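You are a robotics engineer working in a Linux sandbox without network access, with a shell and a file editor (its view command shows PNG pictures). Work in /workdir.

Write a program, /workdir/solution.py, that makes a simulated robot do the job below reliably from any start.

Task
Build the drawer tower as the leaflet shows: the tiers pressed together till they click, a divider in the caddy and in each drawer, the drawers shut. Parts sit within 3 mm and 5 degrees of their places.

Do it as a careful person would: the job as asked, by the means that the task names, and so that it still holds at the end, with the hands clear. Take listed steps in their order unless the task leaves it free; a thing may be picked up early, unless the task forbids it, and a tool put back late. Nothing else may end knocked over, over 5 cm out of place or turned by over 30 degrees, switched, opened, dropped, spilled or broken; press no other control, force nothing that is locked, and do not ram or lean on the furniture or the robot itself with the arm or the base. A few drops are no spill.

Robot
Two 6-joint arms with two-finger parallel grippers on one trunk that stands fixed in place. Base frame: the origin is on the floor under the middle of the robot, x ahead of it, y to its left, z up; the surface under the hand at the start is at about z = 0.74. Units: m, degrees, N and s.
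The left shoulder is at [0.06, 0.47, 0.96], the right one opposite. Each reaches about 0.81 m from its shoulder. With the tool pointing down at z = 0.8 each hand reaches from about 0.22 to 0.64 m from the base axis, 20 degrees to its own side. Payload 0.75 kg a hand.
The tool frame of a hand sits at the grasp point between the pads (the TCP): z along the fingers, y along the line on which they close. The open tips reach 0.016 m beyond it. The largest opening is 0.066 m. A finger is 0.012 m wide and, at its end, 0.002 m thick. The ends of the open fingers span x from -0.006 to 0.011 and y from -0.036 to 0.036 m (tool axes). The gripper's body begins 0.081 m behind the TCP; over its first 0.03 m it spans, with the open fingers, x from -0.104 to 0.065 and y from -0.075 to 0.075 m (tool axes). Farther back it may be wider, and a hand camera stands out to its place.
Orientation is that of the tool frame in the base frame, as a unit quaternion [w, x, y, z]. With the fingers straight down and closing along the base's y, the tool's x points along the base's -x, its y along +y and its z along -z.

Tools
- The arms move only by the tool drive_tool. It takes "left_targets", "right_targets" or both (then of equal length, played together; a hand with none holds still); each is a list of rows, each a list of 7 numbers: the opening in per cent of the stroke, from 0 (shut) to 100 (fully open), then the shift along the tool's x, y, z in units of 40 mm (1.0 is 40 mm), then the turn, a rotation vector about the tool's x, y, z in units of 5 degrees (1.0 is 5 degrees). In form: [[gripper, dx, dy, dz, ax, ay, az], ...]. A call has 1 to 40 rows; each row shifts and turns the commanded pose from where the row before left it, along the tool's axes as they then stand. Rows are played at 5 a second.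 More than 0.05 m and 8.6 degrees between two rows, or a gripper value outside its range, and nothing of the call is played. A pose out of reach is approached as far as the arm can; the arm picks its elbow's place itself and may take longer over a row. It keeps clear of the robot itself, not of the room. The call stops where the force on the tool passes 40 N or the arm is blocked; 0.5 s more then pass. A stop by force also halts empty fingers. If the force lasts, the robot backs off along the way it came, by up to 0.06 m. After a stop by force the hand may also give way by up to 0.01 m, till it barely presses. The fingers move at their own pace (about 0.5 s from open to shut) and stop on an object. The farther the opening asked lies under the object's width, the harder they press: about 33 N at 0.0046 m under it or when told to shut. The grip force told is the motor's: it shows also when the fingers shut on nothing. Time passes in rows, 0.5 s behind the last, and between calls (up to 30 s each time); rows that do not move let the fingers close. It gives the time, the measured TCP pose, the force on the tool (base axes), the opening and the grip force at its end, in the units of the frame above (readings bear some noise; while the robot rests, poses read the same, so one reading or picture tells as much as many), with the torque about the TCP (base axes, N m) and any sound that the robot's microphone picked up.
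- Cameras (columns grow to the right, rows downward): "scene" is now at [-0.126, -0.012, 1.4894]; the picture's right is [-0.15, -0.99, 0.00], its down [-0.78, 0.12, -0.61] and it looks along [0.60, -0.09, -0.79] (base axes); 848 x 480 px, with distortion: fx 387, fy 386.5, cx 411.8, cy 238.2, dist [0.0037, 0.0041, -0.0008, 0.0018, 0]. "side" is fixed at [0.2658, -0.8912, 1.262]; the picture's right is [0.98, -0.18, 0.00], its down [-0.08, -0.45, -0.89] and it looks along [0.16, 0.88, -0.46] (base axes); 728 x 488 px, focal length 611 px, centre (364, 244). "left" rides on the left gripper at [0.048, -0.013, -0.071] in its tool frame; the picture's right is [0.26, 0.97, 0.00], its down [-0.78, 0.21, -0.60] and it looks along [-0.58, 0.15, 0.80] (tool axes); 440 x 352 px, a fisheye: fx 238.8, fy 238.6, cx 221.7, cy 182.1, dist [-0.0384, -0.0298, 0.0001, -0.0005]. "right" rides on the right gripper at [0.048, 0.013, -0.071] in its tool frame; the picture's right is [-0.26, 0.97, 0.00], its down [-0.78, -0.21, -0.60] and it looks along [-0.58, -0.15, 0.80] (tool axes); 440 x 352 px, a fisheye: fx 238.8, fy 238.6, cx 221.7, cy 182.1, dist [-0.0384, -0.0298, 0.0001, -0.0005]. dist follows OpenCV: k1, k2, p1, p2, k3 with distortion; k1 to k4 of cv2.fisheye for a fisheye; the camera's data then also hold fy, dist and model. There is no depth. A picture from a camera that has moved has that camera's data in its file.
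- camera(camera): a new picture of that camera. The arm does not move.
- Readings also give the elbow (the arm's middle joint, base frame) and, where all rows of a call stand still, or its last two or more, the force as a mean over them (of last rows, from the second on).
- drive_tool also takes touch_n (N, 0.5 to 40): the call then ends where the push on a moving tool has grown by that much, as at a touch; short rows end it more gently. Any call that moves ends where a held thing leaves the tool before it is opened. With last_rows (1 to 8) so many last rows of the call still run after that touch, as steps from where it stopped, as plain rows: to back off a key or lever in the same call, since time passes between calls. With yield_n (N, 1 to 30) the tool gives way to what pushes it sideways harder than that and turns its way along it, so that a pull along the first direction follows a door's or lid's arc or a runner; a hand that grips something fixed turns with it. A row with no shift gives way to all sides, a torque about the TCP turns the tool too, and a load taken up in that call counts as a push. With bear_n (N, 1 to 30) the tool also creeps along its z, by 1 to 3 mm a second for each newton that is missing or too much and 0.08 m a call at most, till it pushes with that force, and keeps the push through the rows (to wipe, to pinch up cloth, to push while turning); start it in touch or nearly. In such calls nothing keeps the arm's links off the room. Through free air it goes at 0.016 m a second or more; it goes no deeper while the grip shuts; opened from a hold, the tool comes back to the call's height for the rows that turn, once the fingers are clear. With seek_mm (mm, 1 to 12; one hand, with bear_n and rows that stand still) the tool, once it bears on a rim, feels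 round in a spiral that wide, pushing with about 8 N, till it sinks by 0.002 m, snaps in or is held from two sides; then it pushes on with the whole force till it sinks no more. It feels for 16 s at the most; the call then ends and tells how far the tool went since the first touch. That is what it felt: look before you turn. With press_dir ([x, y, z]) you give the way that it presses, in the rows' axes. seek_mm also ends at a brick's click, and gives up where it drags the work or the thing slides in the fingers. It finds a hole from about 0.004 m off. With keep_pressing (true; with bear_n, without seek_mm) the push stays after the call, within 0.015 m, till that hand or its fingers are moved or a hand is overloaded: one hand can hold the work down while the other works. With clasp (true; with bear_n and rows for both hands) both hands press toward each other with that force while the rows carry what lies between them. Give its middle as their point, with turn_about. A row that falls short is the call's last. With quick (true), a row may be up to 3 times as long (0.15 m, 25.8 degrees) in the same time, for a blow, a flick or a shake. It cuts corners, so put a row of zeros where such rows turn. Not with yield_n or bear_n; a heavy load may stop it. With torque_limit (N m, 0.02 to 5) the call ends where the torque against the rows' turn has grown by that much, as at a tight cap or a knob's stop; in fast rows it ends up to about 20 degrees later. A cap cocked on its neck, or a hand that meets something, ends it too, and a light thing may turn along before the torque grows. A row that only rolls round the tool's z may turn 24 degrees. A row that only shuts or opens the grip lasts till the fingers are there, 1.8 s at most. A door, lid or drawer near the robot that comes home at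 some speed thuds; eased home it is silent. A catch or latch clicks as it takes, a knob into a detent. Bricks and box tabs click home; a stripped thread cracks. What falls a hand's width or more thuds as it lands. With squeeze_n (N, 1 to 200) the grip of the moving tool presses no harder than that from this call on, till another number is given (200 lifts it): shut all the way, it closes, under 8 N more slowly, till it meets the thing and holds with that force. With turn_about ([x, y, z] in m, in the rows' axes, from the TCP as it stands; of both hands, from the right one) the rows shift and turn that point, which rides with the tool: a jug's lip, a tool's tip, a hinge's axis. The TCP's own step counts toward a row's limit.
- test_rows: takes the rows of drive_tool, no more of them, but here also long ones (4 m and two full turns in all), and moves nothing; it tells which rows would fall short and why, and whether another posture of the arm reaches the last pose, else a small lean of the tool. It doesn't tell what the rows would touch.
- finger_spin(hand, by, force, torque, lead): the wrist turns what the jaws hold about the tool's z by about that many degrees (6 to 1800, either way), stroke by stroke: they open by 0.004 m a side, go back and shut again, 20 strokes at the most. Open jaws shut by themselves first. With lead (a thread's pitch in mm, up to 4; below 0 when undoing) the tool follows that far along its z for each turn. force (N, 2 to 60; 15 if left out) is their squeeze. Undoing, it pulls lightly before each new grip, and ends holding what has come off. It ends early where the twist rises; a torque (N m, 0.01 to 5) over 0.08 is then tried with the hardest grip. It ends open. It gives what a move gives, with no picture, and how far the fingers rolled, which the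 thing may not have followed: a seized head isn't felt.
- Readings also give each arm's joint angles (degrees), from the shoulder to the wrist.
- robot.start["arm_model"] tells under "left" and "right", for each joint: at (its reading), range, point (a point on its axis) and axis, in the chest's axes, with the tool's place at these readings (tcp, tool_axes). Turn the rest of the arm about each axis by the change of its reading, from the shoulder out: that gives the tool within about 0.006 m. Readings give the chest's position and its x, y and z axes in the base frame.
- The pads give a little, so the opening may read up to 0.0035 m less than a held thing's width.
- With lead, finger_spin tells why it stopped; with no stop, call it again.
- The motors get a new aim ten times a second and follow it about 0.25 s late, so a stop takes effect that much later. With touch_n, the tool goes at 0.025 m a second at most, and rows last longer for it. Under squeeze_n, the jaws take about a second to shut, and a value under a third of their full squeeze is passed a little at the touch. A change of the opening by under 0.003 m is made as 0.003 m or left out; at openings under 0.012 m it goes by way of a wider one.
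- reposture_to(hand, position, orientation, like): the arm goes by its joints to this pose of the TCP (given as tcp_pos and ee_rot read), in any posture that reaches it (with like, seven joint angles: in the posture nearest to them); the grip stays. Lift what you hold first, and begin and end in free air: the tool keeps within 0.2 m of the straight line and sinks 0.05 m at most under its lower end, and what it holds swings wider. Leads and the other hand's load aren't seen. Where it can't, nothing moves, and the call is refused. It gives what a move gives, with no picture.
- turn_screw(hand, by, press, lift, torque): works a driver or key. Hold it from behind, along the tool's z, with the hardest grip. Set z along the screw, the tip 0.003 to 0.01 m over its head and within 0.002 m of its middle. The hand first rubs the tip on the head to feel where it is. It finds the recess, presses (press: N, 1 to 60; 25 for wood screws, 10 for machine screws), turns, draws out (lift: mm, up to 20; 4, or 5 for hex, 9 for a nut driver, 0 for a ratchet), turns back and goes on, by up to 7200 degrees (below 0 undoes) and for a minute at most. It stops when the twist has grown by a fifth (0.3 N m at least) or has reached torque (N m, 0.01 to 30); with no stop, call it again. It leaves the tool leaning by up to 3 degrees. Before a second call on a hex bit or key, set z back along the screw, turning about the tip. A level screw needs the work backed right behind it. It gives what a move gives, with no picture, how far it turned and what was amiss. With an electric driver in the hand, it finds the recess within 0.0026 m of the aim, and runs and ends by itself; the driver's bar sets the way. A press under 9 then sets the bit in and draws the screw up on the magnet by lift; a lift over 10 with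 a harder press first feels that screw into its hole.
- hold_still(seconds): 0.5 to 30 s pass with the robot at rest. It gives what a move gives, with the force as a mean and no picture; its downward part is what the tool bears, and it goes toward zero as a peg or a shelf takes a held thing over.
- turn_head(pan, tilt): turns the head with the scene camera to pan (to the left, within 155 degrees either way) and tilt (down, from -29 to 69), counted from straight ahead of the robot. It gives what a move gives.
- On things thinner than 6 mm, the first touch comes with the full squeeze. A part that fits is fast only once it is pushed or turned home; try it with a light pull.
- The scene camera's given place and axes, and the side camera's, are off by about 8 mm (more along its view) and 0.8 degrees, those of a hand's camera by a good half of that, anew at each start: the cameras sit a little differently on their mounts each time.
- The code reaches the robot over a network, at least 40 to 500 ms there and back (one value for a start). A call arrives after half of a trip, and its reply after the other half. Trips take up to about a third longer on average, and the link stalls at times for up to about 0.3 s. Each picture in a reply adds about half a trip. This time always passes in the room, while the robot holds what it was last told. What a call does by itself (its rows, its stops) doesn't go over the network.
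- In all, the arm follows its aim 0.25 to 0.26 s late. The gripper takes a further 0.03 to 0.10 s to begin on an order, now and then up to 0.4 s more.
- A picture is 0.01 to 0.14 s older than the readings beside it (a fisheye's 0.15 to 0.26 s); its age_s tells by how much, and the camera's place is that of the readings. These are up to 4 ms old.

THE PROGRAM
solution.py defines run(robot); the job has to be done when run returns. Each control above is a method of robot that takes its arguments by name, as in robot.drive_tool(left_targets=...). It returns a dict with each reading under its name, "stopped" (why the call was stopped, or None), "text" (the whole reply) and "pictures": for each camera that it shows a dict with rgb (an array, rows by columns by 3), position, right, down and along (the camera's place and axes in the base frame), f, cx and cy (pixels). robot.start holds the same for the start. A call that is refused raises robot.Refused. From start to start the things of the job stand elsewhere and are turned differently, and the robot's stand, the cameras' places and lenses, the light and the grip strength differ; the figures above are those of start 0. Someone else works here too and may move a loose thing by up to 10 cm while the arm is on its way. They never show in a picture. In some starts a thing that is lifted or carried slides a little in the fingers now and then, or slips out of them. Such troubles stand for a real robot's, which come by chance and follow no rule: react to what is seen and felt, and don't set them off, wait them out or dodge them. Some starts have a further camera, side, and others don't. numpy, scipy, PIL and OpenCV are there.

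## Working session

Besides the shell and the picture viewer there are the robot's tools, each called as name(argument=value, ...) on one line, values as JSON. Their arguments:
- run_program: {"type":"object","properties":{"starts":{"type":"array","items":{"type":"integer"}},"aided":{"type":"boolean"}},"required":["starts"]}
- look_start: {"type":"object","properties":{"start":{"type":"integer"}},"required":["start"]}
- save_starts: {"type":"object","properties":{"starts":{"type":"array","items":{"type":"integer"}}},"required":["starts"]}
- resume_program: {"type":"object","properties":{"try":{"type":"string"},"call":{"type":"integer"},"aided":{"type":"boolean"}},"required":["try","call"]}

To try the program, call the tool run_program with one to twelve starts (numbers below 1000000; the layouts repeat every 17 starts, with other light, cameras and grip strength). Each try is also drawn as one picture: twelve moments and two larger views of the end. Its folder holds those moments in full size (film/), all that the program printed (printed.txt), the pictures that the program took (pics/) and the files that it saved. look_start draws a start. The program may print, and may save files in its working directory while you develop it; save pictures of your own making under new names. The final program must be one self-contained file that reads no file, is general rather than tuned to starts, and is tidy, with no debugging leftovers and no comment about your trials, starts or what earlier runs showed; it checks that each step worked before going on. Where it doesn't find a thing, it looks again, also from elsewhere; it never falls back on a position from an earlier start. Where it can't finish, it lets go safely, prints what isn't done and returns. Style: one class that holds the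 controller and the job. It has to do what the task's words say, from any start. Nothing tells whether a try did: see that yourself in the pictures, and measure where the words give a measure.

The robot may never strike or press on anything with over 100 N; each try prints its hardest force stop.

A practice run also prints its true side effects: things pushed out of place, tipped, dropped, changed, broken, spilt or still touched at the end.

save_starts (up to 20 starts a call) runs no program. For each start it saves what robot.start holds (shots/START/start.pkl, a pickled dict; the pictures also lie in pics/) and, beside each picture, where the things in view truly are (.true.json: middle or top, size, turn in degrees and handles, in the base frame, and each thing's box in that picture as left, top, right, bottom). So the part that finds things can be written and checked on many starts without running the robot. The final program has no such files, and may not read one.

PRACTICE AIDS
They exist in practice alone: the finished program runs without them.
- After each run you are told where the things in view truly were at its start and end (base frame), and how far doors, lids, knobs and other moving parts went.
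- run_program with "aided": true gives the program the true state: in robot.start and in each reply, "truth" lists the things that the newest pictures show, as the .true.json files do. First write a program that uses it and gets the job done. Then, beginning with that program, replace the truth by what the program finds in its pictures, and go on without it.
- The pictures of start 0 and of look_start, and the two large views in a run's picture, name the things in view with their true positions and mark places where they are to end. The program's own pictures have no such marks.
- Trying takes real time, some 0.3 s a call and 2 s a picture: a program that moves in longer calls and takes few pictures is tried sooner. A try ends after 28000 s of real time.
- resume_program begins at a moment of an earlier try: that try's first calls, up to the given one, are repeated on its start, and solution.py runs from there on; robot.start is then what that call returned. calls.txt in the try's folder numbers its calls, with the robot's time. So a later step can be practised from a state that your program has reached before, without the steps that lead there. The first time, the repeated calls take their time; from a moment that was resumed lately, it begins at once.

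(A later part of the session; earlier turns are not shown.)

```bash
cd /workdir && cat dev/src/1_geometry.py dev/src/2_vision.py
```

```text
"""Builds the drawer tower of the leaflet with two soft arms.

The head camera finds the parts and the hand cameras measure them by fitting their edges. A Kalman filter
joins these fits into one picture of the parts, the joints' offsets and the cameras' mounts. One arm brings a
part to its place while the other watches, and every step is looked at before the next one begins.

Poses are 4 x 4 matrices in metres, and small steps are (shift, rotation vector) in the axes of the thing moved.
"""
import itertools
import time
from types import SimpleNamespace as Record

import cv2
import numpy as np
from scipy.ndimage import grey_dilation
from scipy.optimize import least_squares
from scipy.spatial.distance import cdist
from scipy.spatial.transform import Rotation
from scipy.special import erf

MM, DEG = 0.001, np.pi / 180
HANDS = ('left', 'right')
OTHER = {'left': 'right', 'right': 'left'}


# ---------------------------------------------------------------- poses

def pose(R=np.eye(3), p=(0, 0, 0)):
    T = np.eye(4)
    T[:3, :3], T[:3, 3] = R, p
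    return T


def shift(x=0, y=0, z=0):
    return pose(p=(x, y, z))


def turn(axis, angle):
    """A turn about the x, y or z axis, in radians."""
    i, j = {'x': (1, 2), 'y': (2, 0), 'z': (0, 1)}[axis]
    T = np.eye(4)
    T[i, i] = T[j, j] = np.cos(angle)
    T[j, i], T[i, j] = np.sin(angle), -np.sin(angle)
    return T


def inv(T):
    return pose(T[:3, :3].T, -T[:3, :3].T @ T[:3, 3])


def apply(T, points):
    return np.asarray(points) @ T[:3, :3].T + T[:3, 3]


def unit(v):
    return v / (np.linalg.norm(v, axis=-1, keepdims=True) + 1e-12)


def nudge(T, step):
    return T @ pose(cv2.Rodrigues(np.array(step[3:], float))[0], step[:3])


def gap(A, B):
    """The step that nudges A onto B."""
    D = inv(A) @ B
    return np.r_[D[:3, 3], Rotation.from_matrix(D[:3, :3]).as_rotvec()]


def adjoint(T):
    """Carries a small step from the axes of T to those in which T is given."""
    R, (x, y, z) = T[:3, :3], T[:3, 3]
    return np.block([[R, np.array([[0, -z, y], [z, 0, -x], [-y, x, 0]]) @ R], [np.zeros((3, 3)), R]])


def spread(mm, degrees):
    """Six amounts for a step, from one or three numbers each for the shift and the turn."""
    return np.r_[np.ones(3) * mm * MM, np.ones(3) * degrees * DEG]


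def heading(T):
    return np.arctan2(T[1, 0], T[0, 0])


def lattice(low, high, pitch):
    """Points about a pitch apart that fill a rectangle in the plane z = 0."""
    return np.array(list(itertools.product(*(np.linspace(a, b, int((b - a) / pitch) + 2) for a, b in zip(low, high)), [0])))


# ---------------------------------------------------------------- the robot

SHOULDER = {'left': np.array([0.06, 0.47, 0.96]), 'right': np.array([0.06, -0.47, 0.96])}
JOINT_SIGNS = {'left': np.array([-1, 1, 1, -1, 1, -1]), 'right': np.ones(6)}
LINKS = (('z', shift()), ('y', shift(0.06, 0, 0.3) @ turn('y', -np.pi / 2)), ('y', shift(0.3)),
         ('x', shift()), ('y', shift()), ('x', shift(0.1997) @ turn('y', np.pi / 2)))
LOWEST, HIGHEST = np.array([[-120, -80, 36, -150, 14, -170], [120, 66, 160, 150, 118, 170]]) * DEG
SAG = np.array([0, -0.33, 0.15, 0, -0.12, 0]) * DEG           # a joint's aim less its angle, without friction
SLACK = np.array([0.08, 0.72, 0.28, 0.21, 0.19, 0.18]) * DEG  # how far friction keeps a joint behind its aim
STIFFNESS = np.array([45, 280, 240, 10, 40, 10])              # N m for each radian between aim and angle
OFFSET = np.array([1, 1, 1, 2.2, 2.2, 2.2]) * DEG             # lasting error of a joint's reading
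WANDER = np.array([0.2, 0.3, 0.3, 0.35, 0.35, 0.35]) * DEG    # the part of that error that changes with posture
STROKE = 66 * MM
TIP = np.array([4.5, 0, 15]) * MM
DOWN = turn('y', np.pi)


def chain(hand, q):
    """The tool's pose at the joint angles q, and each joint's place and axis."""
    T, places, axes = pose(p=SHOULDER[hand]), [], []
    for angle, (axis, link) in zip(q, LINKS):
        places.append(T[:3, 3])
        axes.append(T[:3, 'xyz'.index(axis)])
        T = T @ turn(axis, angle) @ link
    return T, np.array(places), np.array(axes)


def joints(hand, T):
    """The joint angles that put the tool at T; beyond its reach the arm comes out stretched."""
    upper, bend = np.hypot(0.3, 0.06), np.arctan2(0.06, 0.3)
    w = (T @ inv(LINKS[5][1]))[:3, 3] - SHOULDER[hand]
    elbow = np.arccos(np.clip((w @ w - upper**2 - 0.3**2) / (2 * upper * 0.3), -1, 1))
    waist = np.arctan2(w[1], w[0])
    lift = np.arctan2(np.hypot(*w[:2]), w[2]) - np.arctan2(0.3 * np.sin(elbow), upper + 0.3 * np.cos(elbow)) - bend
    M = inv(turn('z', waist) @ turn('y', lift + elbow + bend - np.pi / 2)) @ T @ turn('y', -np.pi / 2)
    return np.array([waist, lift, elbow + bend, np.arctan2(M[1, 0], -M[2, 0]),
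                     np.arccos(np.clip(M[0, 0], -1, 1)), np.arctan2(M[0, 1], M[0, 2])])


def fingers_at(point, angle, lean):
    """The tool's pose that has the fingertips at a point, from above, turned by an angle and leaning in the pads' plane."""
    return pose(p=point) @ turn('z', angle) @ turn('y', lean) @ DOWN @ pose(p=-TIP)


def leeway(q):
    """How far the posture is from the nearest limit of a joint."""
    return np.minimum(q - LOWEST, HIGHEST - q).min()


def finger_edge(back, front, outer):
    """A point on an edge of the finger on the +y side, so many mm back from its tip, with the jaws shut."""
    x = 9.2 + 0.223 * back if front else -0.185 * back
    return np.array([x, outer * min(2.5 + 0.375 * back, 32), 15 - back]) * MM


FINGER = np.array([finger_edge(back, *edge) for back in (*range(0, 48, 6), *range(48, 97, 12))
                   for edge in itertools.product((0, 1), repeat=2)])
PALM = np.array([(x, y, z, 5) for x in (-25, 0, 25) for y in range(-72, 73, 24) for z in (-84, -110)]
                + [(x, y, -100, 20) for x in (-86, -60, -35) for y in (-15, 15)]
                + [(48, y, z, 18) for y in (-13, 13) for z in (-82, -100)]
                + [(x, 0, z, 40) for x in (-75, -35, 0) for z in (-130, -165)] + [(0, 0, -200, 45)]) * MM


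def hand_spheres(opening):
    """Spheres (centre and radius) that stand for a hand, in its tool's axes."""
    finger = np.c_[FINGER + [0, opening / 2, 0], np.zeros(len(FINGER))]
    return np.vstack([finger, finger * [1, -1, 1, 1], PALM])


def arm_spheres(places):
    shoulder, elbow, wrist = places[1:4]
    return np.c_[np.vstack([np.linspace(shoulder, elbow, 6), np.linspace(elbow, wrist, 7)]), np.full(13, 0.05)]


# ---------------------------------------------------------------- the parts

FACES = np.array([[0, 1, 3, 2], [4, 6, 7, 5], [0, 4, 5, 1], [2, 3, 7, 6], [0, 2, 6, 4], [1, 5, 7, 3]])
EDGES = [(*sorted(set(FACES[f]) & set(FACES[g])), f, g) for f in range(6) for g in range(f) if f // 2 != g // 2]


def block(x0, x1, y0, y1, z0, z1, z1_back=None):
    """The corners of a block given in mm; its top may slope up to the back."""
    corners = np.array(list(itertools.product(sorted((x0, x1)), (y0, y1), (z0, z1))), float)
    if z1_back is not None:
        corners[[3, 7], 2] = z1_back
    return corners * MM


def make_shape(blocks, plain=(), step=3 * MM):
    """A union of blocks with points along its edges; plain blocks hide what is behind them but give no edges."""
    corners = np.array([*blocks, *plain])
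    quads = corners[:, FACES]
    normal = unit(np.cross(quads[:, :, 2] - quads[:, :, 0], quads[:, :, 3] - quads[:, :, 1]))
    offset = (normal * quads[:, :, 0]).sum(-1)
    rows = []
    for k, (a, b, f, g) in itertools.product(range(len(blocks)), EDGES):
        length = np.linalg.norm(corners[k, b] - corners[k, a])
        n = int(length / step + 0.3) if length > 1.5 * step else 0
        rows += [(k, a, b, f, g, (i + 0.5) / n) for i in range(n)]
    rows = np.array(rows)
    k, a, b, f, g = rows[:, :5].astype(int).T
    along = corners[k, b] - corners[k, a]
    points, nf, ng = corners[k, a] + along * rows[:, 5:], normal[k, f], normal[k, g]
    past_f, past_g, across = ((np.einsum('kfi,ni->nkf', normal, points + 0.2 * MM * d) < offset + 1e-7).all(2).any(1)
                              for d in (nf - ng, ng - nf, nf + ng))
    concave = across & (past_f != past_g)
    keep = concave | ~(past_f | past_g | across)
    sides = np.stack([np.where(past_f[:, None], -nf, nf), np.where(past_g[:, None], -ng, ng)], 1)
    return Record(normal=normal, offset=offset, low=corners.min(1), high=corners.max(1), step=step,
                  points=points[keep], along=unit(along)[keep], sides=sides[keep], concave=concave[keep],
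                  edge=(k * 64 + a * 8 + b)[keep], plate=len(corners) == 1)


def hides(shape, eye, points):
    """Tells for each point whether the shape stands between it and the eye."""
    rate = ((points - eye) @ shape.normal.reshape(-1, 3).T).reshape(len(points), *shape.offset.shape)
    t = (shape.offset - shape.normal @ eye - 0.05 * MM) / np.where(abs(rate) < 1e-12, 1e-12, rate)
    enter, leave = np.where(rate <= -1e-12, t, 0).max(2), np.where(rate > -1e-12, t, 1).min(2)
    return (enter < np.minimum(leave, 1)).any(1)


def ribs(inside, y, top):
    return [block(s * inside, s * (inside - 4.5), y + a, y + a + 2.4, 2.5, top) for s in (-1, 1) for a in (-4.55, 2.15)]


def make_kind(blocks, extras, colour, walls):
    """A kind of part. Walls are (x, y, height of the rim in mm, heading of the wall in degrees) of good grips."""
    fine, coarse = make_shape(blocks, extras), make_shape([*blocks, *extras], step=7 * MM)
    half_turn = shift(y=fine.points[:, 1].min() + fine.points[:, 1].max()) @ turn('z', np.pi)
    return Record(fine=fine, coarse=coarse, low=fine.low.min(0), high=fine.high.max(0), half_turn=half_turn,
                  colour=colour, walls=walls)


# Each part has its origin in the middle of its seat, with -y to its front and z up.
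TIER, PLUG, FLOOR = 46 * MM, 5 * MM, 2.5 * MM
PLUG_CORNER = shift(42.8 * MM, 54.8 * MM, -PLUG)
SEAT = [block(-46, 46, -58, 58, 0, 2.5), block(-42.8, 42.8, -54.8, 54.8, -5, 0)]
CASING = SEAT + [block(-46, -43.5, -58, 58, 2.5, 46), block(43.5, 46, -58, 58, 2.5, 46),
                 block(-43.5, 43.5, 55.5, 58, 2.5, 46), block(-43.5, 43.5, -58, -55, 40, 46)]
CADDY = SEAT + [block(-46, -43.5, -58, 58, 2.5, 36, 62), block(43.5, 46, -58, 58, 2.5, 36, 62),
                block(-43.5, 43.5, 55.5, 58, 2.5, 61.4, 62), block(-43.5, 43.5, -58, -55.5, 2.5, 36, 36.6)]
DRAWER = [block(-42, 42, -58, 53, 0, 2.5), block(-42, -40, -58, 53, 2.5, 34), block(40, 42, -58, 53, 2.5, 34),
          block(-40, 40, 51, 53, 2.5, 34), block(-45, 45, -60.4, -58, 0, 40)]
KNOB = [block(-5.5, 5.5, -76.5, -68, 14.5, 25.5), block(-3, 3, -68, -60.4, 17, 23)]
KNOB_FRONT = np.array([0, -77.5, 22.5]) * MM  # of a shut drawer, in its casing's axes
CASING_WALLS = [(0, 56.75, 46, 0)] + [(x, y, 46, 90) for x in (-44.75, 44.75) for y in (0, -20, 20)]

# Colours are ranges of (log brightness, log red/green, log blue/green) against the grey of the board.
WHITE = ((0.14, 9), (-0.05, 0.09), (-0.09, 0.05))
KINDS = {
    'white casing': make_kind(CASING, [], WHITE, CASING_WALLS),
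    'pink casing': make_kind(CASING, [], ((-0.5, 9), (0.28, 9), (-0.08, 0.2)), CASING_WALLS),
    'teal casing': make_kind(CASING, [], ((-9, 9), (-9, -0.18), (-0.2, 0.2)), CASING_WALLS),
    'caddy': make_kind(CADDY, ribs(43.5, 8, 42.5), WHITE,
                       [(0, 56.75, 62, 0), (0, -56.75, 36, 0)]
                       + [(x, y, 49 + 0.224 * y, 90) for x in (-44.75, 44.75) for y in (-18, 32)]),
    'drawer': make_kind(DRAWER, ribs(40, 1, 30.5) + KNOB, ((0.08, 9), (0.03, 0.17), (-0.26, -0.09)),
                        [(x, -59.2, 40, 0) for x in (-21, 21)] + [(0, 52, 34, 0)]
                        + [(x, y, 34, 90) for x in (-41, 41) for y in (-22, 24)]),
    'shut drawer': make_kind(DRAWER[-1:], DRAWER[:-1] + ribs(40, 1, 30.5) + KNOB, None, []),
    'purple divider': make_kind([block(-38.5, 38.5, -1.5, 1.5, 0, 29)], [], ((-9, 0), (0.08, 9), (0.17, 9)),
                                [(x, 0, 29, 0) for x in (0, -15, 15)]),
    'yellow divider': make_kind([block(-42.5, 42.5, -1.5, 1.5, 0, 46)], [], ((-9, 9), (0, 0.3), (-9, -0.58)),
                                [(x, 0, 46, 0) for x in (0, -15, 15)]),
    'holder': make_kind([block(-25, 25, y, y + 8, 0, 12) for y in (-9.7, 1.7)], [block(-44, 44, -3, 3, 0, 1.9)], None,
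                        [(0, 0, 12, 90)]),
}
BOARD = np.array([0.37, 0.165])
BOARD_TOP, BOARD_THICKNESS = 0.753, 13 * MM
BOARD_DRAG = 0.276  # the mean distance from the board's middle at which the table's friction acts


# ---------------------------------------------------------------- vision

TAPS = np.arange(-10, 10.1, 0.5)
BLUR = 1.1
HUE = np.float32([[0.12, 0], [0.12, -4], [0.12, 4]])  # mostly blue against green, in which the dividers stand out
RANDOM = np.random.default_rng(0)


def prepare(data):
    """A picture with its lens, and a mask of where the robot's own black parts fill it."""
    rgb = np.asarray(data['rgb'], np.float32)
    smooth = cv2.GaussianBlur(rgb, (0, 0), 1.0)
    bright = smooth.max(2)
    level = np.percentile(bright, 70)
    dark = (bright < 0.42 * level) & (bright - smooth.min(2) < 0.12 * level)
    blind = cv2.dilate(cv2.morphologyEx(dark.astype(np.uint8), cv2.MORPH_OPEN, np.ones((7, 7))), np.ones((7, 7)))
    blind[:4] = blind[-4:] = blind[:, :4] = blind[:, -4:] = 1
    axes = Rotation.from_matrix(np.array([data['right'], data['down'], data['along']]).T).as_matrix()
    return Record(rgb=rgb, smooth=smooth, level=level, blind=blind, read=pose(axes, data['position']),
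                  focal=np.array([data['f'], data.get('fy', data['f'])]), centre=np.array([data['cx'], data['cy']]),
                  dist=np.asarray(data.get('dist', np.zeros(5)), float), fisheye=data.get('model') == 'fisheye')


def project(pic, points):
    """The pixels of points given in the camera's axes."""
    x, y, z = np.moveaxis(points, -1, 0)
    k = pic.dist
    if pic.fisheye:
        r = np.hypot(x, y) + 1e-12
        t = np.minimum(np.arctan2(r, z), 1.3)
        scale = t * (1 + t**2 * (k[0] + t**2 * (k[1] + t**2 * (k[2] + t**2 * k[3])))) / r
        u, v = x * scale, y * scale
    else:
        x, y = x / np.maximum(z, 1e-3), y / np.maximum(z, 1e-3)
        r2 = np.minimum(x * x + y * y, 3)
        scale = 1 + r2 * (k[0] + r2 * (k[1] + r2 * k[4]))
        u = x * scale + 2 * k[2] * x * y + k[3] * (r2 + 2 * x * x)
        v = y * scale + k[2] * (r2 + 2 * y * y) + 2 * k[3] * x * y
    return np.stack([u, v], -1) * pic.focal + pic.centre


def sample(image, uv):
    return cv2.remap(image, uv.astype(np.float32), None, cv2.INTER_LINEAR, borderMode=cv2.BORDER_REPLICATE)


def in_sight(pic, uv):
    x, y = np.moveaxis(np.rint(uv).astype(int), -1, 0)
    return pic.blind[y.clip(0, len(pic.blind) - 1), x.clip(0, pic.blind.shape[1] - 1)] == 0


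def visible_edges(pic, bodies, k):
    """The edge points of body k that the camera can see, of a plate only the outline.

    Bodies are (shape, pose in the camera's axes).
    """
    shape, T = bodies[k]
    facing = np.einsum('nsi,ni->ns', shape.sides, unit(inv(T)[:3, 3] - shape.points))
    points = apply(T, shape.points)
    shown = np.where(shape.concave, facing.min(1) > 0.05, facing.max(1) > 0.02) & (points[:, 2] > 0.01)
    keep = np.flatnonzero(shown & (facing.min(1) <= 0.02) if shape.plate else shown)
    for other, place in bodies:
        back = inv(place)
        keep = keep[~hides(other, back[:3, 3], apply(back, points[keep]))]
    points = points[keep]
    uv = project(pic, points)
    slope = np.stack([project(pic, points + d) - uv for d in np.eye(3) * 1e-5], -1) / 1e-5
    tangent = np.einsum('nij,nj->ni', slope, shape.along[keep] @ T[:3, :3].T) * shape.step
    return points, uv, slope, tangent, shape.concave[keep], shape.edge[keep] + 10000 * k, np.full(len(keep), k)


def trace(pic, bodies, count, reach):
    """Searches across the edges of the first count bodies, up to reach pixels to either side.

    Each edge point is matched together with its nearest parallel neighbours, so that a thin rim counts as one
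    feature. The other bodies only hide edges. Gives None if next to nothing is in sight.
    """
    points, uv, slope, tangent, concave, edge, body = map(
        np.concatenate, zip(*(visible_edges(pic, bodies, k) for k in range(len(bodies)))))
    length, tangent = np.linalg.norm(tangent, axis=1), unit(tangent)
    normal = tangent @ [[0, 1], [-1, 0]]
    own = np.flatnonzero((body < count) & in_sight(pic, uv))
    if len(own) < 8:
        return None
    cos, sin = tangent[own] @ tangent.T, normal[own] @ tangent.T
    sideways, across = (axis[own] @ uv.T - (axis[own] * uv[own]).sum(1)[:, None] for axis in (tangent, normal))
    across -= sideways * sin / np.where(abs(cos) > 0.9, cos, 1)
    near = (abs(cos) > 0.9) & (abs(sideways) < 0.6 * length) & (abs(across) < 6) & (edge[own, None] != edge)
    crowded = (near & (body >= count) & (abs(across) < 3.5)).any(1)
    near &= body < count
    steps = np.c_[np.where(near & (across < -0.3), across, -99).max(1), np.zeros(len(own)),
                  np.where(near & (across > 0.3), across, 99).min(1)]
    there = abs(steps) < 50
    uv, normal, length = uv[own], normal[own], np.minimum(length[own], 8)
    weight = length / 6 / there.sum(1) * np.where(concave[own], 0.4, 1) * np.where(crowded, 0.25, 1)

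    low, high = (steps * there).min(1)[:, None], (steps * there).max(1)[:, None]
    window = np.clip(np.minimum(TAPS - low, high - TAPS) / 2 + 2.5, 0, 1)
    basis = erf((TAPS[:, None] - steps[:, None]) / (BLUR * 2**0.5)) / 2 * there[:, None]
    for trend in (np.ones_like(window), TAPS - (low + high) / 2):
        share = np.einsum('nki,nk->ni', basis, trend * window) / (trend**2 * window).sum(1)[:, None]
        basis -= trend[..., None] * share[:, None]
    weighted = (basis * window[..., None]).transpose(0, 2, 1)
    filters = np.linalg.solve(np.linalg.cholesky(weighted @ basis + 0.03 * np.eye(3)), weighted).astype(np.float32)

    line = uv[:, None] + np.arange(-reach - 10, reach + 10.1, 0.5)[:, None] * normal[:, None]
    aside = (tangent[own] * length[:, None] / 3)[:, None]
    profile = sum(sample(pic.rgb, line + k * aside) for k in (-1, 0, 1)) / 3
    profile = profile @ HUE if bodies[0][0].plate else profile
    slid = np.lib.stride_tricks.sliding_window_view(profile, len(TAPS), axis=1)
    energy = ((slid @ filters.transpose(0, 2, 1)[:, None])**2).sum((2, 3)) * in_sight(pic, line[:, 20:-20])
    around = cv2.dilate(energy, np.ones((1, 17)))
    score = energy / (around + (0.15 * pic.level)**2) * np.sqrt(energy / (around + 1e-6))
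    a, b, c = energy[:, :-2], energy[:, 1:-1], energy[:, 2:]
    heights = score[:, 1:-1] * ((b > a) & (b >= c) & (a > 0) & (c > 0))
    best = np.argsort(-heights, axis=1)[:, :4]
    a, b, c, heights = (np.take_along_axis(v, best, 1) for v in (a, b, c, heights))
    peaks = (best + 1) / 2 - reach + 0.25 * np.clip((a - c) / np.minimum(a - 2 * b + c, -1e-9), -1, 1)

    root = bodies[0][1]
    pull = np.einsum('ni,nij->nj', normal, slope[own]) @ root[:3, :3]
    return Record(uv=uv, normal=normal, edge=edge[own], weight=weight, score=score, peaks=peaks, heights=heights,
                  reach=reach, jacobian=np.c_[pull, np.cross(apply(inv(root), points[own]), pull)])


def match(found, steps, width):
    """For trial steps of the traced body: where each edge point is drawn to, and how strongly."""
    pull = found.heights * np.exp(-0.5 * ((found.peaks - (steps @ found.jacobian.T)[..., None]) / width)**2)
    total = pull.sum(-1) + 1e-12
    return (pull * found.peaks).sum(-1) / total, found.weight * total / (total + 0.3)


def search(found, mean, covariance, widths, crowd):
    """The step that lays the traced edges best on the picture's, with its worth under the prior."""
    J, prior = found.jacobian, np.linalg.inv(covariance)
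    metric = (J.T * found.weight) @ J / found.weight.sum()

    def ranked(steps, score):
        k = np.rint((steps @ J.T + found.reach) * 2).astype(int) + 1
        value = np.pad(score, ((0, 0), (1, 1)))[np.arange(len(J)), k.clip(0, score.shape[1] + 1)] @ found.weight
        worth = value - 0.5 * (((steps - mean) @ prior) * (steps - mean)).sum(1)
        order = np.argsort(-worth)[:crowd // 15]
        return steps[order], worth[order[0]], value[order[0]]

    def drawn(steps, width):
        target, weight = match(found, steps, width)
        stiffness = (J.T * weight[:, None]) @ J / width**2 + prior
        return np.linalg.solve(stiffness, ((weight * target) @ J / width**2 + prior @ mean)[..., None])[..., 0]

    def scattered(size, width):
        return RANDOM.normal(size=(size, 6)) @ np.linalg.cholesky(np.linalg.inv(6 * metric / width**2 + prior)).T

    steps = np.r_[np.zeros((1, 6)), scattered(2 * crowd, found.reach * 0.8)]
    for width in widths:
        bell = -0.5 * (np.arange(-5 * width, 5 * width + 1)[None] / 2 / width)**2
        score = np.exp(grey_dilation(np.log(found.score + 1e-6), structure=bell))
        steps = ranked(steps, score)[0]
        steps = ranked(np.r_[steps, np.repeat(steps, 15, 0) + scattered(15 * len(steps), width)], score)[0]
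        steps = np.r_[steps, drawn(drawn(steps, width), width)]
    for width in (1.2, 1, 0.8, 0.7):
        steps = drawn(steps, width)
    steps, worth, value = ranked(steps, found.score)
    return steps[0], worth / (found.weight.sum() + 2), value / (found.weight.sum() + 2)


def locate(pic, group, others, guesses, covariance):
    """Fits a rigid group of parts, each (kind, pose in the first one's axes), from one or more guessed poses.

    Gives the best pose in the camera's axes, its score from 0 to 1, and what the edges alone tell about it.
    """
    def traced(T, reach, fine):
        close = fine and np.linalg.norm(T[:3, 3]) < 0.3
        bodies = [(kind.fine if close else kind.coarse, place)
                  for kind, place in [(kind, T @ local) for kind, local in group] + others]
        return trace(pic, bodies, len(group), reach)

    def improved(fits, reach, widths, crowd, keep):
        better = []
        for fit in fits:
            found = traced(fit.T, reach, crowd > 300)
            if found:
                step, worth, score = search(found, gap(fit.T, fit.guess), covariance, widths, crowd)
                better.append(Record(T=nudge(fit.T, step), guess=fit.guess, worth=worth, score=score))
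        return sorted(better, key=lambda fit: -fit.worth)[:keep]

    first = traced(guesses[0], 2, False)
    doubt = np.sqrt(((first.jacobian @ covariance) * first.jacobian).sum(1).mean()) if first else 10
    fits = [Record(T=T, guess=T) for T in guesses]
    if doubt > 9:
        draws = RANDOM.multivariate_normal(np.zeros(6), covariance, int(min(doubt**2 / 16, 40)))
        fits += [Record(T=nudge(T, step), guess=T) for T in guesses for step in draws]
    if doubt > 2.5 or len(fits) > 1:
        fits = improved(fits, int(np.clip(3 * doubt, 8, 22)), (4, 2, 1), 150, 4)
    fits = improved(fits, 10, (3, 2, 1), 600, 1)
    found = fits and traced(fits[0].T, 3, True)
    if not found:
        return None
    fit = fits[0]
    step, _, score = search(found, gap(fit.T, fit.guess), covariance, (), 15)
    target, weight = match(found, step, 0.9)
    _, edge = np.unique(found.edge, return_inverse=True)
    model_error = 0.25 * MM * np.linalg.norm(found.jacobian[:, :3], axis=1)
    weight = weight / (0.5**2 + (0.35**2 + model_error**2) * np.bincount(edge, weight)[edge] / 2)
    J = found.jacobian.T * weight
    return Record(T=nudge(fit.T, step), score=score, size=found.weight.sum(), found=found, step=step,
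                  information=J @ found.jacobian, evidence=J @ (target - found.jacobian @ step))


def locate_fingertips(pic, mount, opening):
    """How far the fingertips lie, in the tool's axes, from where the camera's given mount puts them."""
    runs = (((30, 0, 0), (0, 0, 0), 10), ((0, 0, 0), (0, 1, 0), 6), ((0, 1, 1), (30, 1, 1), 12))
    points, along = [], []
    for side, (a, b, n) in itertools.product((-1, 1), runs):
        a, b = ((finger_edge(*end) + [0, opening / 2, 0]) * [1, side, 1] for end in (a, b))
        points += [a + (b - a) * (i + 0.5) / n for i in range(n)]
        along += [(b - a) * side] * n
    points, view = np.array(points), inv(mount)
    outward = unit(project(pic, apply(view, points + 0.01 * np.array(along))) - project(pic, apply(view, points)))
    outward = outward @ [[0, -1], [1, 0]]
    light = np.clip(pic.smooth.max(2) / pic.level, 0.2, 0.75)
    best = np.zeros(3)
    for scatter, width in ((6, 5), (2, 3), (1, 2), (0.4, 1.5), (0.15, 1.5)):
        trials = best + RANDOM.normal(size=(2000, 3)) * scatter * MM
        uv = project(pic, apply(view, points + trials[:, None]))
        contrast = (sample(light, uv + width * outward) - sample(light, uv - width * outward)).mean(1)
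        best = trials[contrast.argmax()]
    return best, contrast.max()


CELL = 3 * MM
GROUND = np.stack(np.meshgrid(np.arange(0.12, 0.85, CELL), np.arange(-0.66, 0.66, CELL), indexing='ij'), -1)


def outside(board, margin=0):
    """How far each cell of the ground lies outside the board, or outside a margin within its border."""
    return (abs((GROUND - board[:2, 3]) @ board[:2, :2]) - BOARD + margin).max(-1)


def colour_map(pic, camera, height, board):
    """The picture laid on a level plane, as colours against the grey of the board; NaN where it shows nothing."""
    points = apply(inv(camera), np.dstack([GROUND, np.full(GROUND.shape[:2], height)]))
    uv = project(pic, points)
    shown = (unit(points)[..., 2] > 0.5) & ((uv > 0) & (uv < pic.blind.shape[::-1])).all(-1)
    seen = np.log(sample(pic.smooth, uv) + 6)
    seen -= np.median(seen[shown & in_sight(pic, uv) & (outside(board, [0.12, 0.06]) < 0)], 0)
    seen[~shown] = np.nan
    return np.dstack([seen.mean(2), seen[..., 0] - seen[..., 1], seen[..., 2] - seen[..., 1]])


def coloured(colours, ranges):
    low, high = np.array(ranges).T
    return ((colours > low) & (colours < high)).all(-1).astype(np.float32)


def blobs(mask, radius, count):
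    """The places where a mask has patches of about that radius, the clearest first."""
    inner, outer = (cv2.GaussianBlur(mask, (0, 0), k * radius / CELL) for k in (0.55, 1.2))
    reach = np.minimum(*(np.linalg.norm(GROUND - SHOULDER[hand][:2], axis=-1) for hand in HANDS))
    strength, places = (inner - outer) * (reach < 0.8), []
    while len(places) < count and strength.max() > 0.06:
        places.append(GROUND[np.unravel_index(strength.argmax(), strength.shape)])
        strength[np.linalg.norm(GROUND - places[-1], axis=-1) < 1.6 * radius] = 0
    return places


def find_board(pic, camera):
    """The board's pose: the rectangle of its size that has grey inside its border and wood outside."""
    colours = colour_map(pic, camera, BOARD_TOP, shift(0.43) @ turn('z', -np.pi / 2))
    grey = coloured(colours, ((-0.4, 0.2), (-0.08, 0.08), (-0.08, 0.08)))
    wood = coloured(colours, ((-0.6, 0.6), (0.14, 0.4), (-0.55, -0.2)))
    offsets = np.stack(np.meshgrid(*[np.arange(-136, 137) * CELL] * 2, indexing='ij'), -1)
    best = (-np.inf, None)
    for angle in np.arange(-120, -59, 1.5) * DEG:
        beyond = (abs(offsets @ turn('z', angle)[:2, :2]) - BOARD).max(-1)
        kernel = ((beyond < 0) & (beyond > -0.03)) * 1.0 - ((beyond > 0) & (beyond < 0.015))
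        fit = cv2.filter2D(grey - wood, -1, kernel, borderType=cv2.BORDER_CONSTANT)
        if fit.max() > best[0]:
            best = fit.max(), shift(*GROUND[np.unravel_index(fit.argmax(), fit.shape)], BOARD_TOP) @ turn('z', angle)
    return best[1]


def strips(mask):
    """The middles and headings of a mask's long patches, the largest first."""
    count, labels = cv2.connectedComponents(mask.astype(np.uint8))
    found = []
    for patch in sorted((GROUND[labels == k] for k in range(1, count)), key=len, reverse=True):
        if len(patch) > 25:
            along = np.linalg.eigh(np.cov(patch.T))[1][:, 1]
            found.append((patch.mean(0), np.arctan2(along[1], along[0])))
    return found
```

```bash
cd /workdir && cat dev/src/3_belief.py
```

```text
# ---------------------------------------------------------------- the controller and the job

PARTS = {'white casing': 1, 'caddy': 1, 'pink casing': 1, 'teal casing': 1, 'drawer': 3,
         'purple divider': 3, 'yellow divider': 1}
TIERS = ('white casing', 'pink casing', 'teal casing', 'caddy')
BASE = TIERS[0]
TRIES = 8
FAIR_FIT, GOOD_FIT = 0.42, 0.5
CLEAR_LEAD = 0.12              # how much better a box has to fit one way round than the other
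PINCH_OPEN, RELEASE_OPEN, REGRIP_OPEN = 28 * MM, 16 * MM, 8 * MM
OUT, AJAR = 128 * MM, 22 * MM  # how far a drawer stands out before it enters, and when it is let go
SHUT = shift(0, -1 * MM, FLOOR)  # a shut drawer's pose in its casing
SITE, LANE = np.array([[[-64, -70], [64, 78]], [[-60, -214], [60, -58]]]) * MM  # kept free, in the tower's axes
SLOT = {'shut drawer': np.array([1, 30.5, 43.5]) * MM, 'caddy': np.array([8, 42.5, 51]) * MM}  # y, top of ribs, rim above


class TowerBuilder:
    """Keeps a belief about the arms, cameras and parts, moves the arms by it, and does the leaflet's steps."""

    def __init__(self, robot):
        self.robot = robot
        self.covariance = np.zeros((0, 0))
        self.nodes = {}
        self.arms = {}
        self.head = pose()
        self.site = self.backdrop = None
        self.done = self.troubles = self.clicks = self.swung = 0
        for hand in HANDS:
            q = self.read_joints(robot.start, hand)
            self.arms[hand] = Record(q=q, aim=q, way=np.zeros(6), slack=SLACK, grip=STROKE,
                                     opening=robot.start[f'{hand}_opening'], bias=np.zeros(12), slots=self.extend(np.r_[OFFSET, WANDER]))
            mount = inv(chain(hand, q)[0]) @ prepare(robot.start['pictures'][hand]).read
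            self.add(f'{hand} camera', hand, mount, spread(4, 0.5))
        self.add('scene camera', 'head', pose(), spread(9, 0.8))

    # ------------------------------------------------------------ belief: a tree of poses with one covariance

    def extend(self, deviations):
        n = len(self.covariance)
        self.covariance = np.pad(self.covariance, (0, len(deviations)))
        self.covariance[n:, n:] = np.diag(deviations**2)
        return slice(n, n + len(deviations))

    def add(self, name, parent, T, deviations, kind=None):
        """Enters a thing at the pose T in its parent's axes, forgetting all that was known of it."""
        slots = self.nodes[name].slots if name in self.nodes else self.extend(deviations)
        self.covariance[slots] = self.covariance[:, slots] = 0
        self.covariance[slots, slots] = np.diag(deviations**2)
        self.nodes[name] = Record(parent=parent, T=T, slots=slots, kind=KINDS.get(kind), sort=kind, sure=True, lead=1)

    def linearised(self, name):
        """A thing's pose in the base frame, and how it moves with the errors of the belief."""
        if name in self.nodes:
            node = self.nodes[name]
            T, J = self.linearised(node.parent)
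            T = T @ node.T
            J[:, node.slots] += adjoint(T)
            return T, J
        J = np.zeros((6, len(self.covariance)))
        if name not in HANDS:
            return (self.head if name == 'head' else pose()), J
        arm = self.arms[name]
        T, places, axes = chain(name, arm.q + self.offsets(name))
        J[:, arm.slots] = np.tile(np.c_[np.cross(places, axes), axes].T, 2)
        return T, J

    def offsets(self, hand):
        return self.arms[hand].bias.reshape(2, 6).sum(0)

    def place(self, name, frame=None):
        return inv(self.linearised(frame)[0]) @ self.linearised(name)[0]

    def sensitivity(self, name, frame):
        T, J = self.linearised(name)
        return adjoint(inv(T)) @ (J - self.linearised(frame)[1])

    def doubt(self, name, frame):
        H = self.sensitivity(name, frame)
        return H @ self.covariance @ H.T

    def fuse(self, name, frame, T, information, evidence=0):
        """Takes in a measurement that a thing lies at T in the axes of another."""
        H = self.sensitivity(name, frame)
        gain = self.covariance @ H.T @ np.linalg.inv(information @ self.doubt(name, frame) + np.eye(6))
        change = gain @ (information @ gap(self.place(name, frame), T) + evidence)
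        self.covariance -= gain @ information @ H @ self.covariance
        self.covariance = (self.covariance + self.covariance.T) / 2
        for node in self.nodes.values():
            node.T = nudge(node.T, change[node.slots])
        for arm in self.arms.values():
            arm.bias = arm.bias + change[arm.slots]

    def assume(self, name, frame, T, deviations):
        self.fuse(name, frame, T, np.diag(deviations**-2))

    def sliding(self, name, mm, degrees):
        """The covariance of a slide by about that much: between the pads if the thing is held, else on its seat."""
        node = self.nodes[name]
        if node.parent not in HANDS:
            return np.diag(spread(mm * np.array([1, 1, 0.05]), degrees * np.array([0.05, 0.05, 1]))**2)
        carry = adjoint(inv(node.T)) * spread(mm * np.array([1, 0.08, 1]), degrees * np.array([0.15, 1, 0.15]))
        return carry @ carry.T

    def loosen(self, name, covariance):
        slots = self.nodes[name].slots
        self.covariance[slots, slots] += covariance

    def attach(self, name, parent):
        """From now on the thing moves with this parent."""
        node, change = self.nodes[name], np.eye(len(self.covariance))
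        change[node.slots] = self.sensitivity(name, parent)
        self.covariance = change @ self.covariance @ change.T
        node.T, node.parent = self.place(name, parent), parent

    def lay_flat(self, name, parent, height):
        """The thing stands level in its parent's axes, with its origin at that height."""
        self.attach(name, parent)
        self.loosen(name, np.diag(spread([1.5, 1.5, 5], [5, 5, 1.5])**2))
        T = self.nodes[name].T
        self.assume(name, parent, shift(*T[:2, 3], height) @ turn('z', heading(T)),
                    spread([1e3, 1e3, 0.2], [0.15, 0.15, 1e3]))

    def parts(self, sort=None):
        return [name for name, node in self.nodes.items() if node.kind and sort in (None, node.sort)]

    def family(self, name):
        """A thing and all that rides on it."""
        return [name] + [part for child in self.parts() if self.nodes[child].parent == name for part in self.family(child)]

    def root(self, name):
        parent = self.nodes[name].parent
        return self.root(parent) if parent in self.parts() else name

    def held(self, holder, sort=None):
        """What a hand or a part holds, if anything."""
        return next((name for name in self.parts(sort) if self.nodes[name].parent == holder), None)

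    def loose(self, sort=None):
        """The parts that stand on the board or in their holders."""
        return [name for name in self.parts(sort) if self.nodes[name].sort != 'holder'
                and self.nodes[name].parent in ('board', *self.parts('holder'))]

    def centre(self, name):
        kind = self.nodes[name].kind
        return apply(self.place(name), (kind.low + kind.high) / 2)

    def lying(self, kind, xy):
        """The likely height of a loose part at that place, and how unsure its height and tilt are."""
        inside = (BOARD - abs(apply(inv(self.place('board')), [*xy, BOARD_TOP])[:2])).min()
        if inside > 25 * MM:
            return -kind.low[2], 0.3, 0.2
        return -kind.low[2] - BOARD_THICKNESS * np.clip(0.3 - inside / 0.1, 0, 1), 5, 4

    def suppose(self, name, sort, T, mm, degrees):
        """Enters a loose part as standing at about the place and heading of T, yet to be seen from close by."""
        height, rise, tilt = self.lying(KINDS[sort], T[:2, 3])
        self.add(name, 'board', inv(self.place('board')) @ self.level(*T[:2, 3], heading(T), height),
                 spread([mm, mm, rise], [tilt, tilt, degrees]), sort)
        self.nodes[name].sure, self.nodes[name].lead = False, 0

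    def level(self, x, y, angle, height):
        """A level pose on the board, given in the base frame."""
        board = self.place('board')
        local = inv(board) @ shift(x, y, BOARD_TOP) @ turn('z', angle)
        return board @ shift(*local[:2, 3], height) @ turn('z', heading(local))

    # ------------------------------------------------------------ looking

    def snap(self, camera):
        time.sleep(0.25)  # a picture is up to that much older than its readings
        pic = prepare(self.robot.camera(camera=camera)['pictures'][camera])
        pic.camera = f'{camera} camera'
        if camera == 'scene':
            self.head = pic.read
            return pic
        for side, back in itertools.product((-1, 1), range(0, 44, 4)):
            piece = (FINGER[back:back + 8] + [0, self.arms[camera].opening / 2, 0]) * [1, side, 1]
            outline = cv2.convexHull(project(pic, apply(self.place(camera, pic.camera), piece)).astype(np.int32))
            cv2.polylines(cv2.fillConvexPoly(pic.blind, outline, 1), [outline], True, 1, 7)
        return pic

    def calibrate(self, hand, pic):
        """Learns where a hand's camera sits from the fingertips in its picture."""
        camera = f'{hand} camera'
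        mount = self.place(camera, hand)
        error, contrast = locate_fingertips(pic, mount, self.arms[hand].opening)
        if contrast > 0.22:
            tip = pose(p=TIP)
            carry = adjoint(inv(tip))
            self.fuse(hand, camera, inv(mount) @ pose(p=error), carry.T @ np.diag(spread(0.8, 1e3)**-2) @ carry)
        return contrast > 0.22

    def neighbours(self, pic, T, group):
        """The things that may hide a group which lies at T in the camera's axes."""
        seen = [(self.nodes[name].kind, self.place(name, pic.camera)) for name in self.parts() if name not in group]
        return [(kind, place) for kind, place in seen if np.linalg.norm(place[:3, 3] - T[:3, 3]) < 0.2]

    def fit(self, pic, group, stray=0, step=pose()):
        """Fits a rigid group of things to a picture, about a step from where the first is believed to be."""
        T = self.place(group[0], pic.camera)
        covariance = self.doubt(group[0], pic.camera) + np.diag(spread(1.2, 0.8)**2) + stray
        return locate(pic, [(self.nodes[name].kind, self.place(name, group[0])) for name in group],
                      self.neighbours(pic, T, group), [T @ step], covariance)

    def orient(self, pic, name):
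        """Weighs whether a box stands as believed or turned half round, and turns the belief if so."""
        node = self.nodes[name]
        if node.lead > CLEAR_LEAD or 'divider' in name:
            return
        half = node.kind.half_turn
        fits = [self.fit(pic, [name], step=step) for step in (pose(), half)]
        if all(fits) and max(fit.score for fit in fits) > GOOD_FIT:
            node.lead += fits[0].score - fits[1].score
        if node.lead < 0:
            node.T, node.lead = node.T @ half, -node.lead
            carry = np.eye(len(self.covariance))
            carry[node.slots, node.slots] = adjoint(half)
            self.covariance = carry @ self.covariance @ carry.T

    def measure(self, pic, name, group=None, stray=None):
        """Fits a thing to a picture and takes the result in. Gives the fit's score, or 0 if it was not seen.

        With stray, a covariance, it is also sought that much farther off, and if it is held, farther down.
        """
        group, held = group or self.family(name), self.nodes[name].parent in HANDS
        fit, strayed = self.fit(pic, group), False
        score = fit.score if fit else 0
        good, better = (0.66, 0.12) if 'divider' in name else (0.72, 0.06)
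        if stray is not None and score < good:
            wider = self.fit(pic, group, stray, shift(z=-4 * MM * held))
            if wider and wider.score > max(GOOD_FIT, score + better):
                fit, strayed = wider, True
        if fit is None or fit.score < FAIR_FIT:
            return 0

        def surprise():
            step = gap(self.place(name, pic.camera), fit.T)
            return step @ np.linalg.solve(fit.information @ self.doubt(name, pic.camera) + np.eye(6), fit.information @ step)

        self.surprise = surprise()
        if strayed or (stray is not None and held and surprise() > 25):
            self.loosen(self.root(name), stray)
        trust = min(1, 20 / (surprise() + 1e-9))**2
        self.fuse(name, pic.camera, fit.T, trust * fit.information, trust * fit.evidence)
        return fit.score

    def see(self, pic, name):
        """Measures a part with the boxes that it belongs to, allowing for slides. Gives the score, as measure does."""
        root = self.root(name)
        if self.nodes[root].sort == 'holder':
            return self.measure(pic, name, stray=np.diag(spread([14, 4, 0], [0, 0, 3])**2))
        group = [part for part in self.family(root) if part == root or 'divider' not in part]
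        return self.measure(pic, root, group, self.sliding(root, *((10, 8) if 'divider' in root else (7, 5))))

    def expect(self, camera, name):
        """Measures a part in a new picture; if it is not there, it has to be found anew."""
        pic = self.snap(camera)
        self.orient(pic, name)
        if not self.see(pic, name):
            self.nodes[self.root(name)].sure = False
            raise RuntimeError(f'the {name} is not where it should be')

    def in_view(self, pic, name):
        """The share of a thing that is neither outside the picture nor behind the robot's fingers."""
        points = apply(self.place(name, pic.camera), self.nodes[name].kind.coarse.points)
        return (in_sight(pic, project(pic, points)) & (points[:, 2] > 0.01)).mean()

    def inspect(self, name):
        """Looks closely at a loose thing with a hand's camera, and at its neighbours in the same picture."""
        node = self.nodes[name]
        hand = min(HANDS, key=lambda hand: np.linalg.norm(self.centre(name) - SHOULDER[hand]) + 0.25 * bool(self.held(hand)))
        for swing, elevation in ((0, 50), (35, 60), (-35, 45)):
            T, target = self.place(name), self.centre(name)
            x, y, _ = T[:3, 1] * np.sign(T[:3, 1] @ (target - SHOULDER[hand]))
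            if not self.watch(hand, target, np.arctan2(y, x) + swing * DEG, elevation * DEG, 0.22):
                continue
            pic = self.snap(hand)
            seen = {part: apply(inv(self.place(pic.camera)), self.centre(part)) for part in self.loose()}
            for part in sorted(seen, key=lambda part: np.linalg.norm(seen[part]) + ('divider' in part)):
                distance = np.linalg.norm(seen[part])
                if part == name or (distance < 0.29 and seen[part][2] > 0.7 * distance and self.in_view(pic, part) > 0.6):
                    self.orient(pic, part)
                    if self.see(pic, part) > (FAIR_FIT if 'divider' in part else GOOD_FIT + 0.05):
                        self.nodes[part].sure = True
            if node.sure and (node.lead > CLEAR_LEAD or 'divider' in name):
                break
        return node.sure

    def detect(self, pic, sort, count):
        """The likeliest places of boxes of one sort that no known thing accounts for, as fits to a picture."""
        kind, camera, board = KINDS[sort], self.place(pic.camera), self.place('board')
        unsure = [name for name in self.loose() if not self.nodes[name].sure]
        known = [self.centre(name)[:2] for name in self.loose() if name not in unsure and 'divider' not in name]
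        mask = coloured(colour_map(pic, camera, BOARD_TOP + 0.02, board), kind.colour)
        fits = []
        for xy in blobs(mask * np.interp(outside(board), [0.07, 0.125], [1, 0.3]), 0.05, count + 4):
            height, _, tilt = self.lying(kind, xy)
            guesses = [inv(camera) @ shift(*xy, BOARD_TOP + height) @ turn('z', a) for a in np.arange(0, 360, 20) * DEG]
            if all(np.linalg.norm(xy - place) > 0.06 for place in known):
                fits.append(locate(pic, [(kind, pose())], self.neighbours(pic, guesses[0], unsure), guesses,
                                   np.diag(spread([12, 12, 3], [2 + tilt / 2] * 2 + [8])**2)))
        return sorted((fit for fit in fits if fit and fit.size > 20 and fit.score > 0.45), key=lambda fit: -fit.score)

    def spot_dividers(self, pic, sort, known):
        """The poses of the strips of a divider's colour that a picture shows on the board, but for the known parts."""
        board, taken, found = self.place('board'), [self.centre(name)[:2] for name in known], []
        colours = colour_map(pic, self.place(pic.camera), BOARD_TOP + 0.6 * KINDS[sort].high[2], board)
        for xy, angle in strips(coloured(colours, KINDS[sort].colour) * (outside(board) < 0)):
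            if all(np.linalg.norm(place - xy) > 0.025 for place in taken):
                taken.append(xy)
                found.append(self.level(*xy, angle, 0))
        return found

    def enter(self, name, sort, pic, fit):
        """Enters a loose part where a fit shows it."""
        self.suppose(name, sort, self.place(pic.camera) @ fit.T, 30, 10)
        self.fuse(name, pic.camera, fit.T, fit.information / 4)

    def new_name(self, sort):
        return sort if PARTS[sort] == 1 else f'{sort} {len(self.parts(sort)) + 1}'

    def survey(self, pic):
        """Enters the boxes, and the dividers in their holders, that a picture shows and that are still wanted."""
        missing = {sort: count - len(self.parts(sort)) for sort, count in PARTS.items() if len(self.parts(sort)) < count}
        boxes = [(fit, sort) for sort, count in missing.items() if 'divider' not in sort
                 for fit in self.detect(pic, sort, count)]
        for fit, sort in sorted(boxes, key=lambda box: -box[0].score):
            xy = (self.place(pic.camera) @ fit.T)[:2, 3]
            taken = any(np.linalg.norm(self.centre(name)[:2] - xy) < 0.075 for name in self.loose() if 'divider' not in name)
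            if not taken and len(self.parts(sort)) < PARTS[sort]:
                self.enter(self.new_name(sort), sort, pic, fit)
        for sort in filter(lambda sort: 'divider' in sort, missing):
            for T in self.spot_dividers(pic, sort, self.parts(sort))[:missing[sort]]:
                name = self.new_name(sort)
                holder = f'holder of {name}'
                self.add(holder, 'board', inv(self.place('board')) @ T, spread([30, 30, 0.2], [0.2, 0.2, 5]), 'holder')
                self.assume(holder, pic.camera, self.place(holder, pic.camera), spread([4, 4, 1e3], 1e3))
                self.add(name, holder, pose(), spread([0.5, 0.3, 0.2], [1, 0.2, 0.3]), sort)
                self.nodes[name].sure = False

    def overviews(self):
        """Pictures of the work: from the head, and then from each hand over its half of the board."""
        self.park()
        yield self.snap('scene')
        for hand, side in zip(HANDS, (-1, 1)):
            if self.watch(hand, apply(self.place('board'), [side * 0.17, 0, 0]), side * 40 * DEG, 65 * DEG, 0.36):
                yield self.snap(hand)
                self.park()

    def sightings(self, pic, name):
        """The poses at which a picture may show a lost part, the likeliest first."""
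        node, last, camera = self.nodes[name], self.place(name), self.place(pic.camera)
        if 'divider' in name:
            return self.spot_dividers(pic, node.sort, set(self.parts(node.sort)) - {name})
        found = [(fit.score - min(0.2, np.linalg.norm(gap(camera @ fit.T, last)[:2])), camera @ fit.T)
                 for fit in self.detect(pic, node.sort, PARTS[node.sort])]
        return [min(T, T @ node.kind.half_turn, key=lambda T: abs(gap(T, last)[5]))
                for worth, T in sorted(found, key=lambda pair: -pair[0]) if worth > 0.36]

    def find(self, name):
        """Seeks a part that has been moved or has fallen, in overviews and where it was last."""
        node, last = self.nodes[name], self.place(name)
        if (len(self.family(name)) > 1 or node.T[2, 3] > TIER or 'divider' in name) and self.inspect(name):
            return True
        if len(self.family(name)) > 1:
            self.park()
            self.measure(self.snap('scene'), name, stray=self.sliding(name, 50, 10))
            return self.inspect(name)
        for pic in self.overviews():
            for T in self.sightings(pic, name)[:2]:
                self.suppose(name, node.sort, T, 8, 5)
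                if self.inspect(name):
                    return True
            self.suppose(name, node.sort, last, 15, 12)
            if self.inspect(name):
                return True
        return False

    def review(self):
        """Looks over the board, and finds anew whatever is no longer where it was."""
        self.park()
        pic = self.snap('scene')
        for name in self.loose():
            if 'divider' not in name and self.nodes[name].sure:
                self.nodes[name].sure = self.measure(pic, name) > GOOD_FIT
        for name in self.loose():
            if not self.nodes[name].sure and not self.find(name):
                raise RuntimeError(f'the {name} is nowhere to be found')
```

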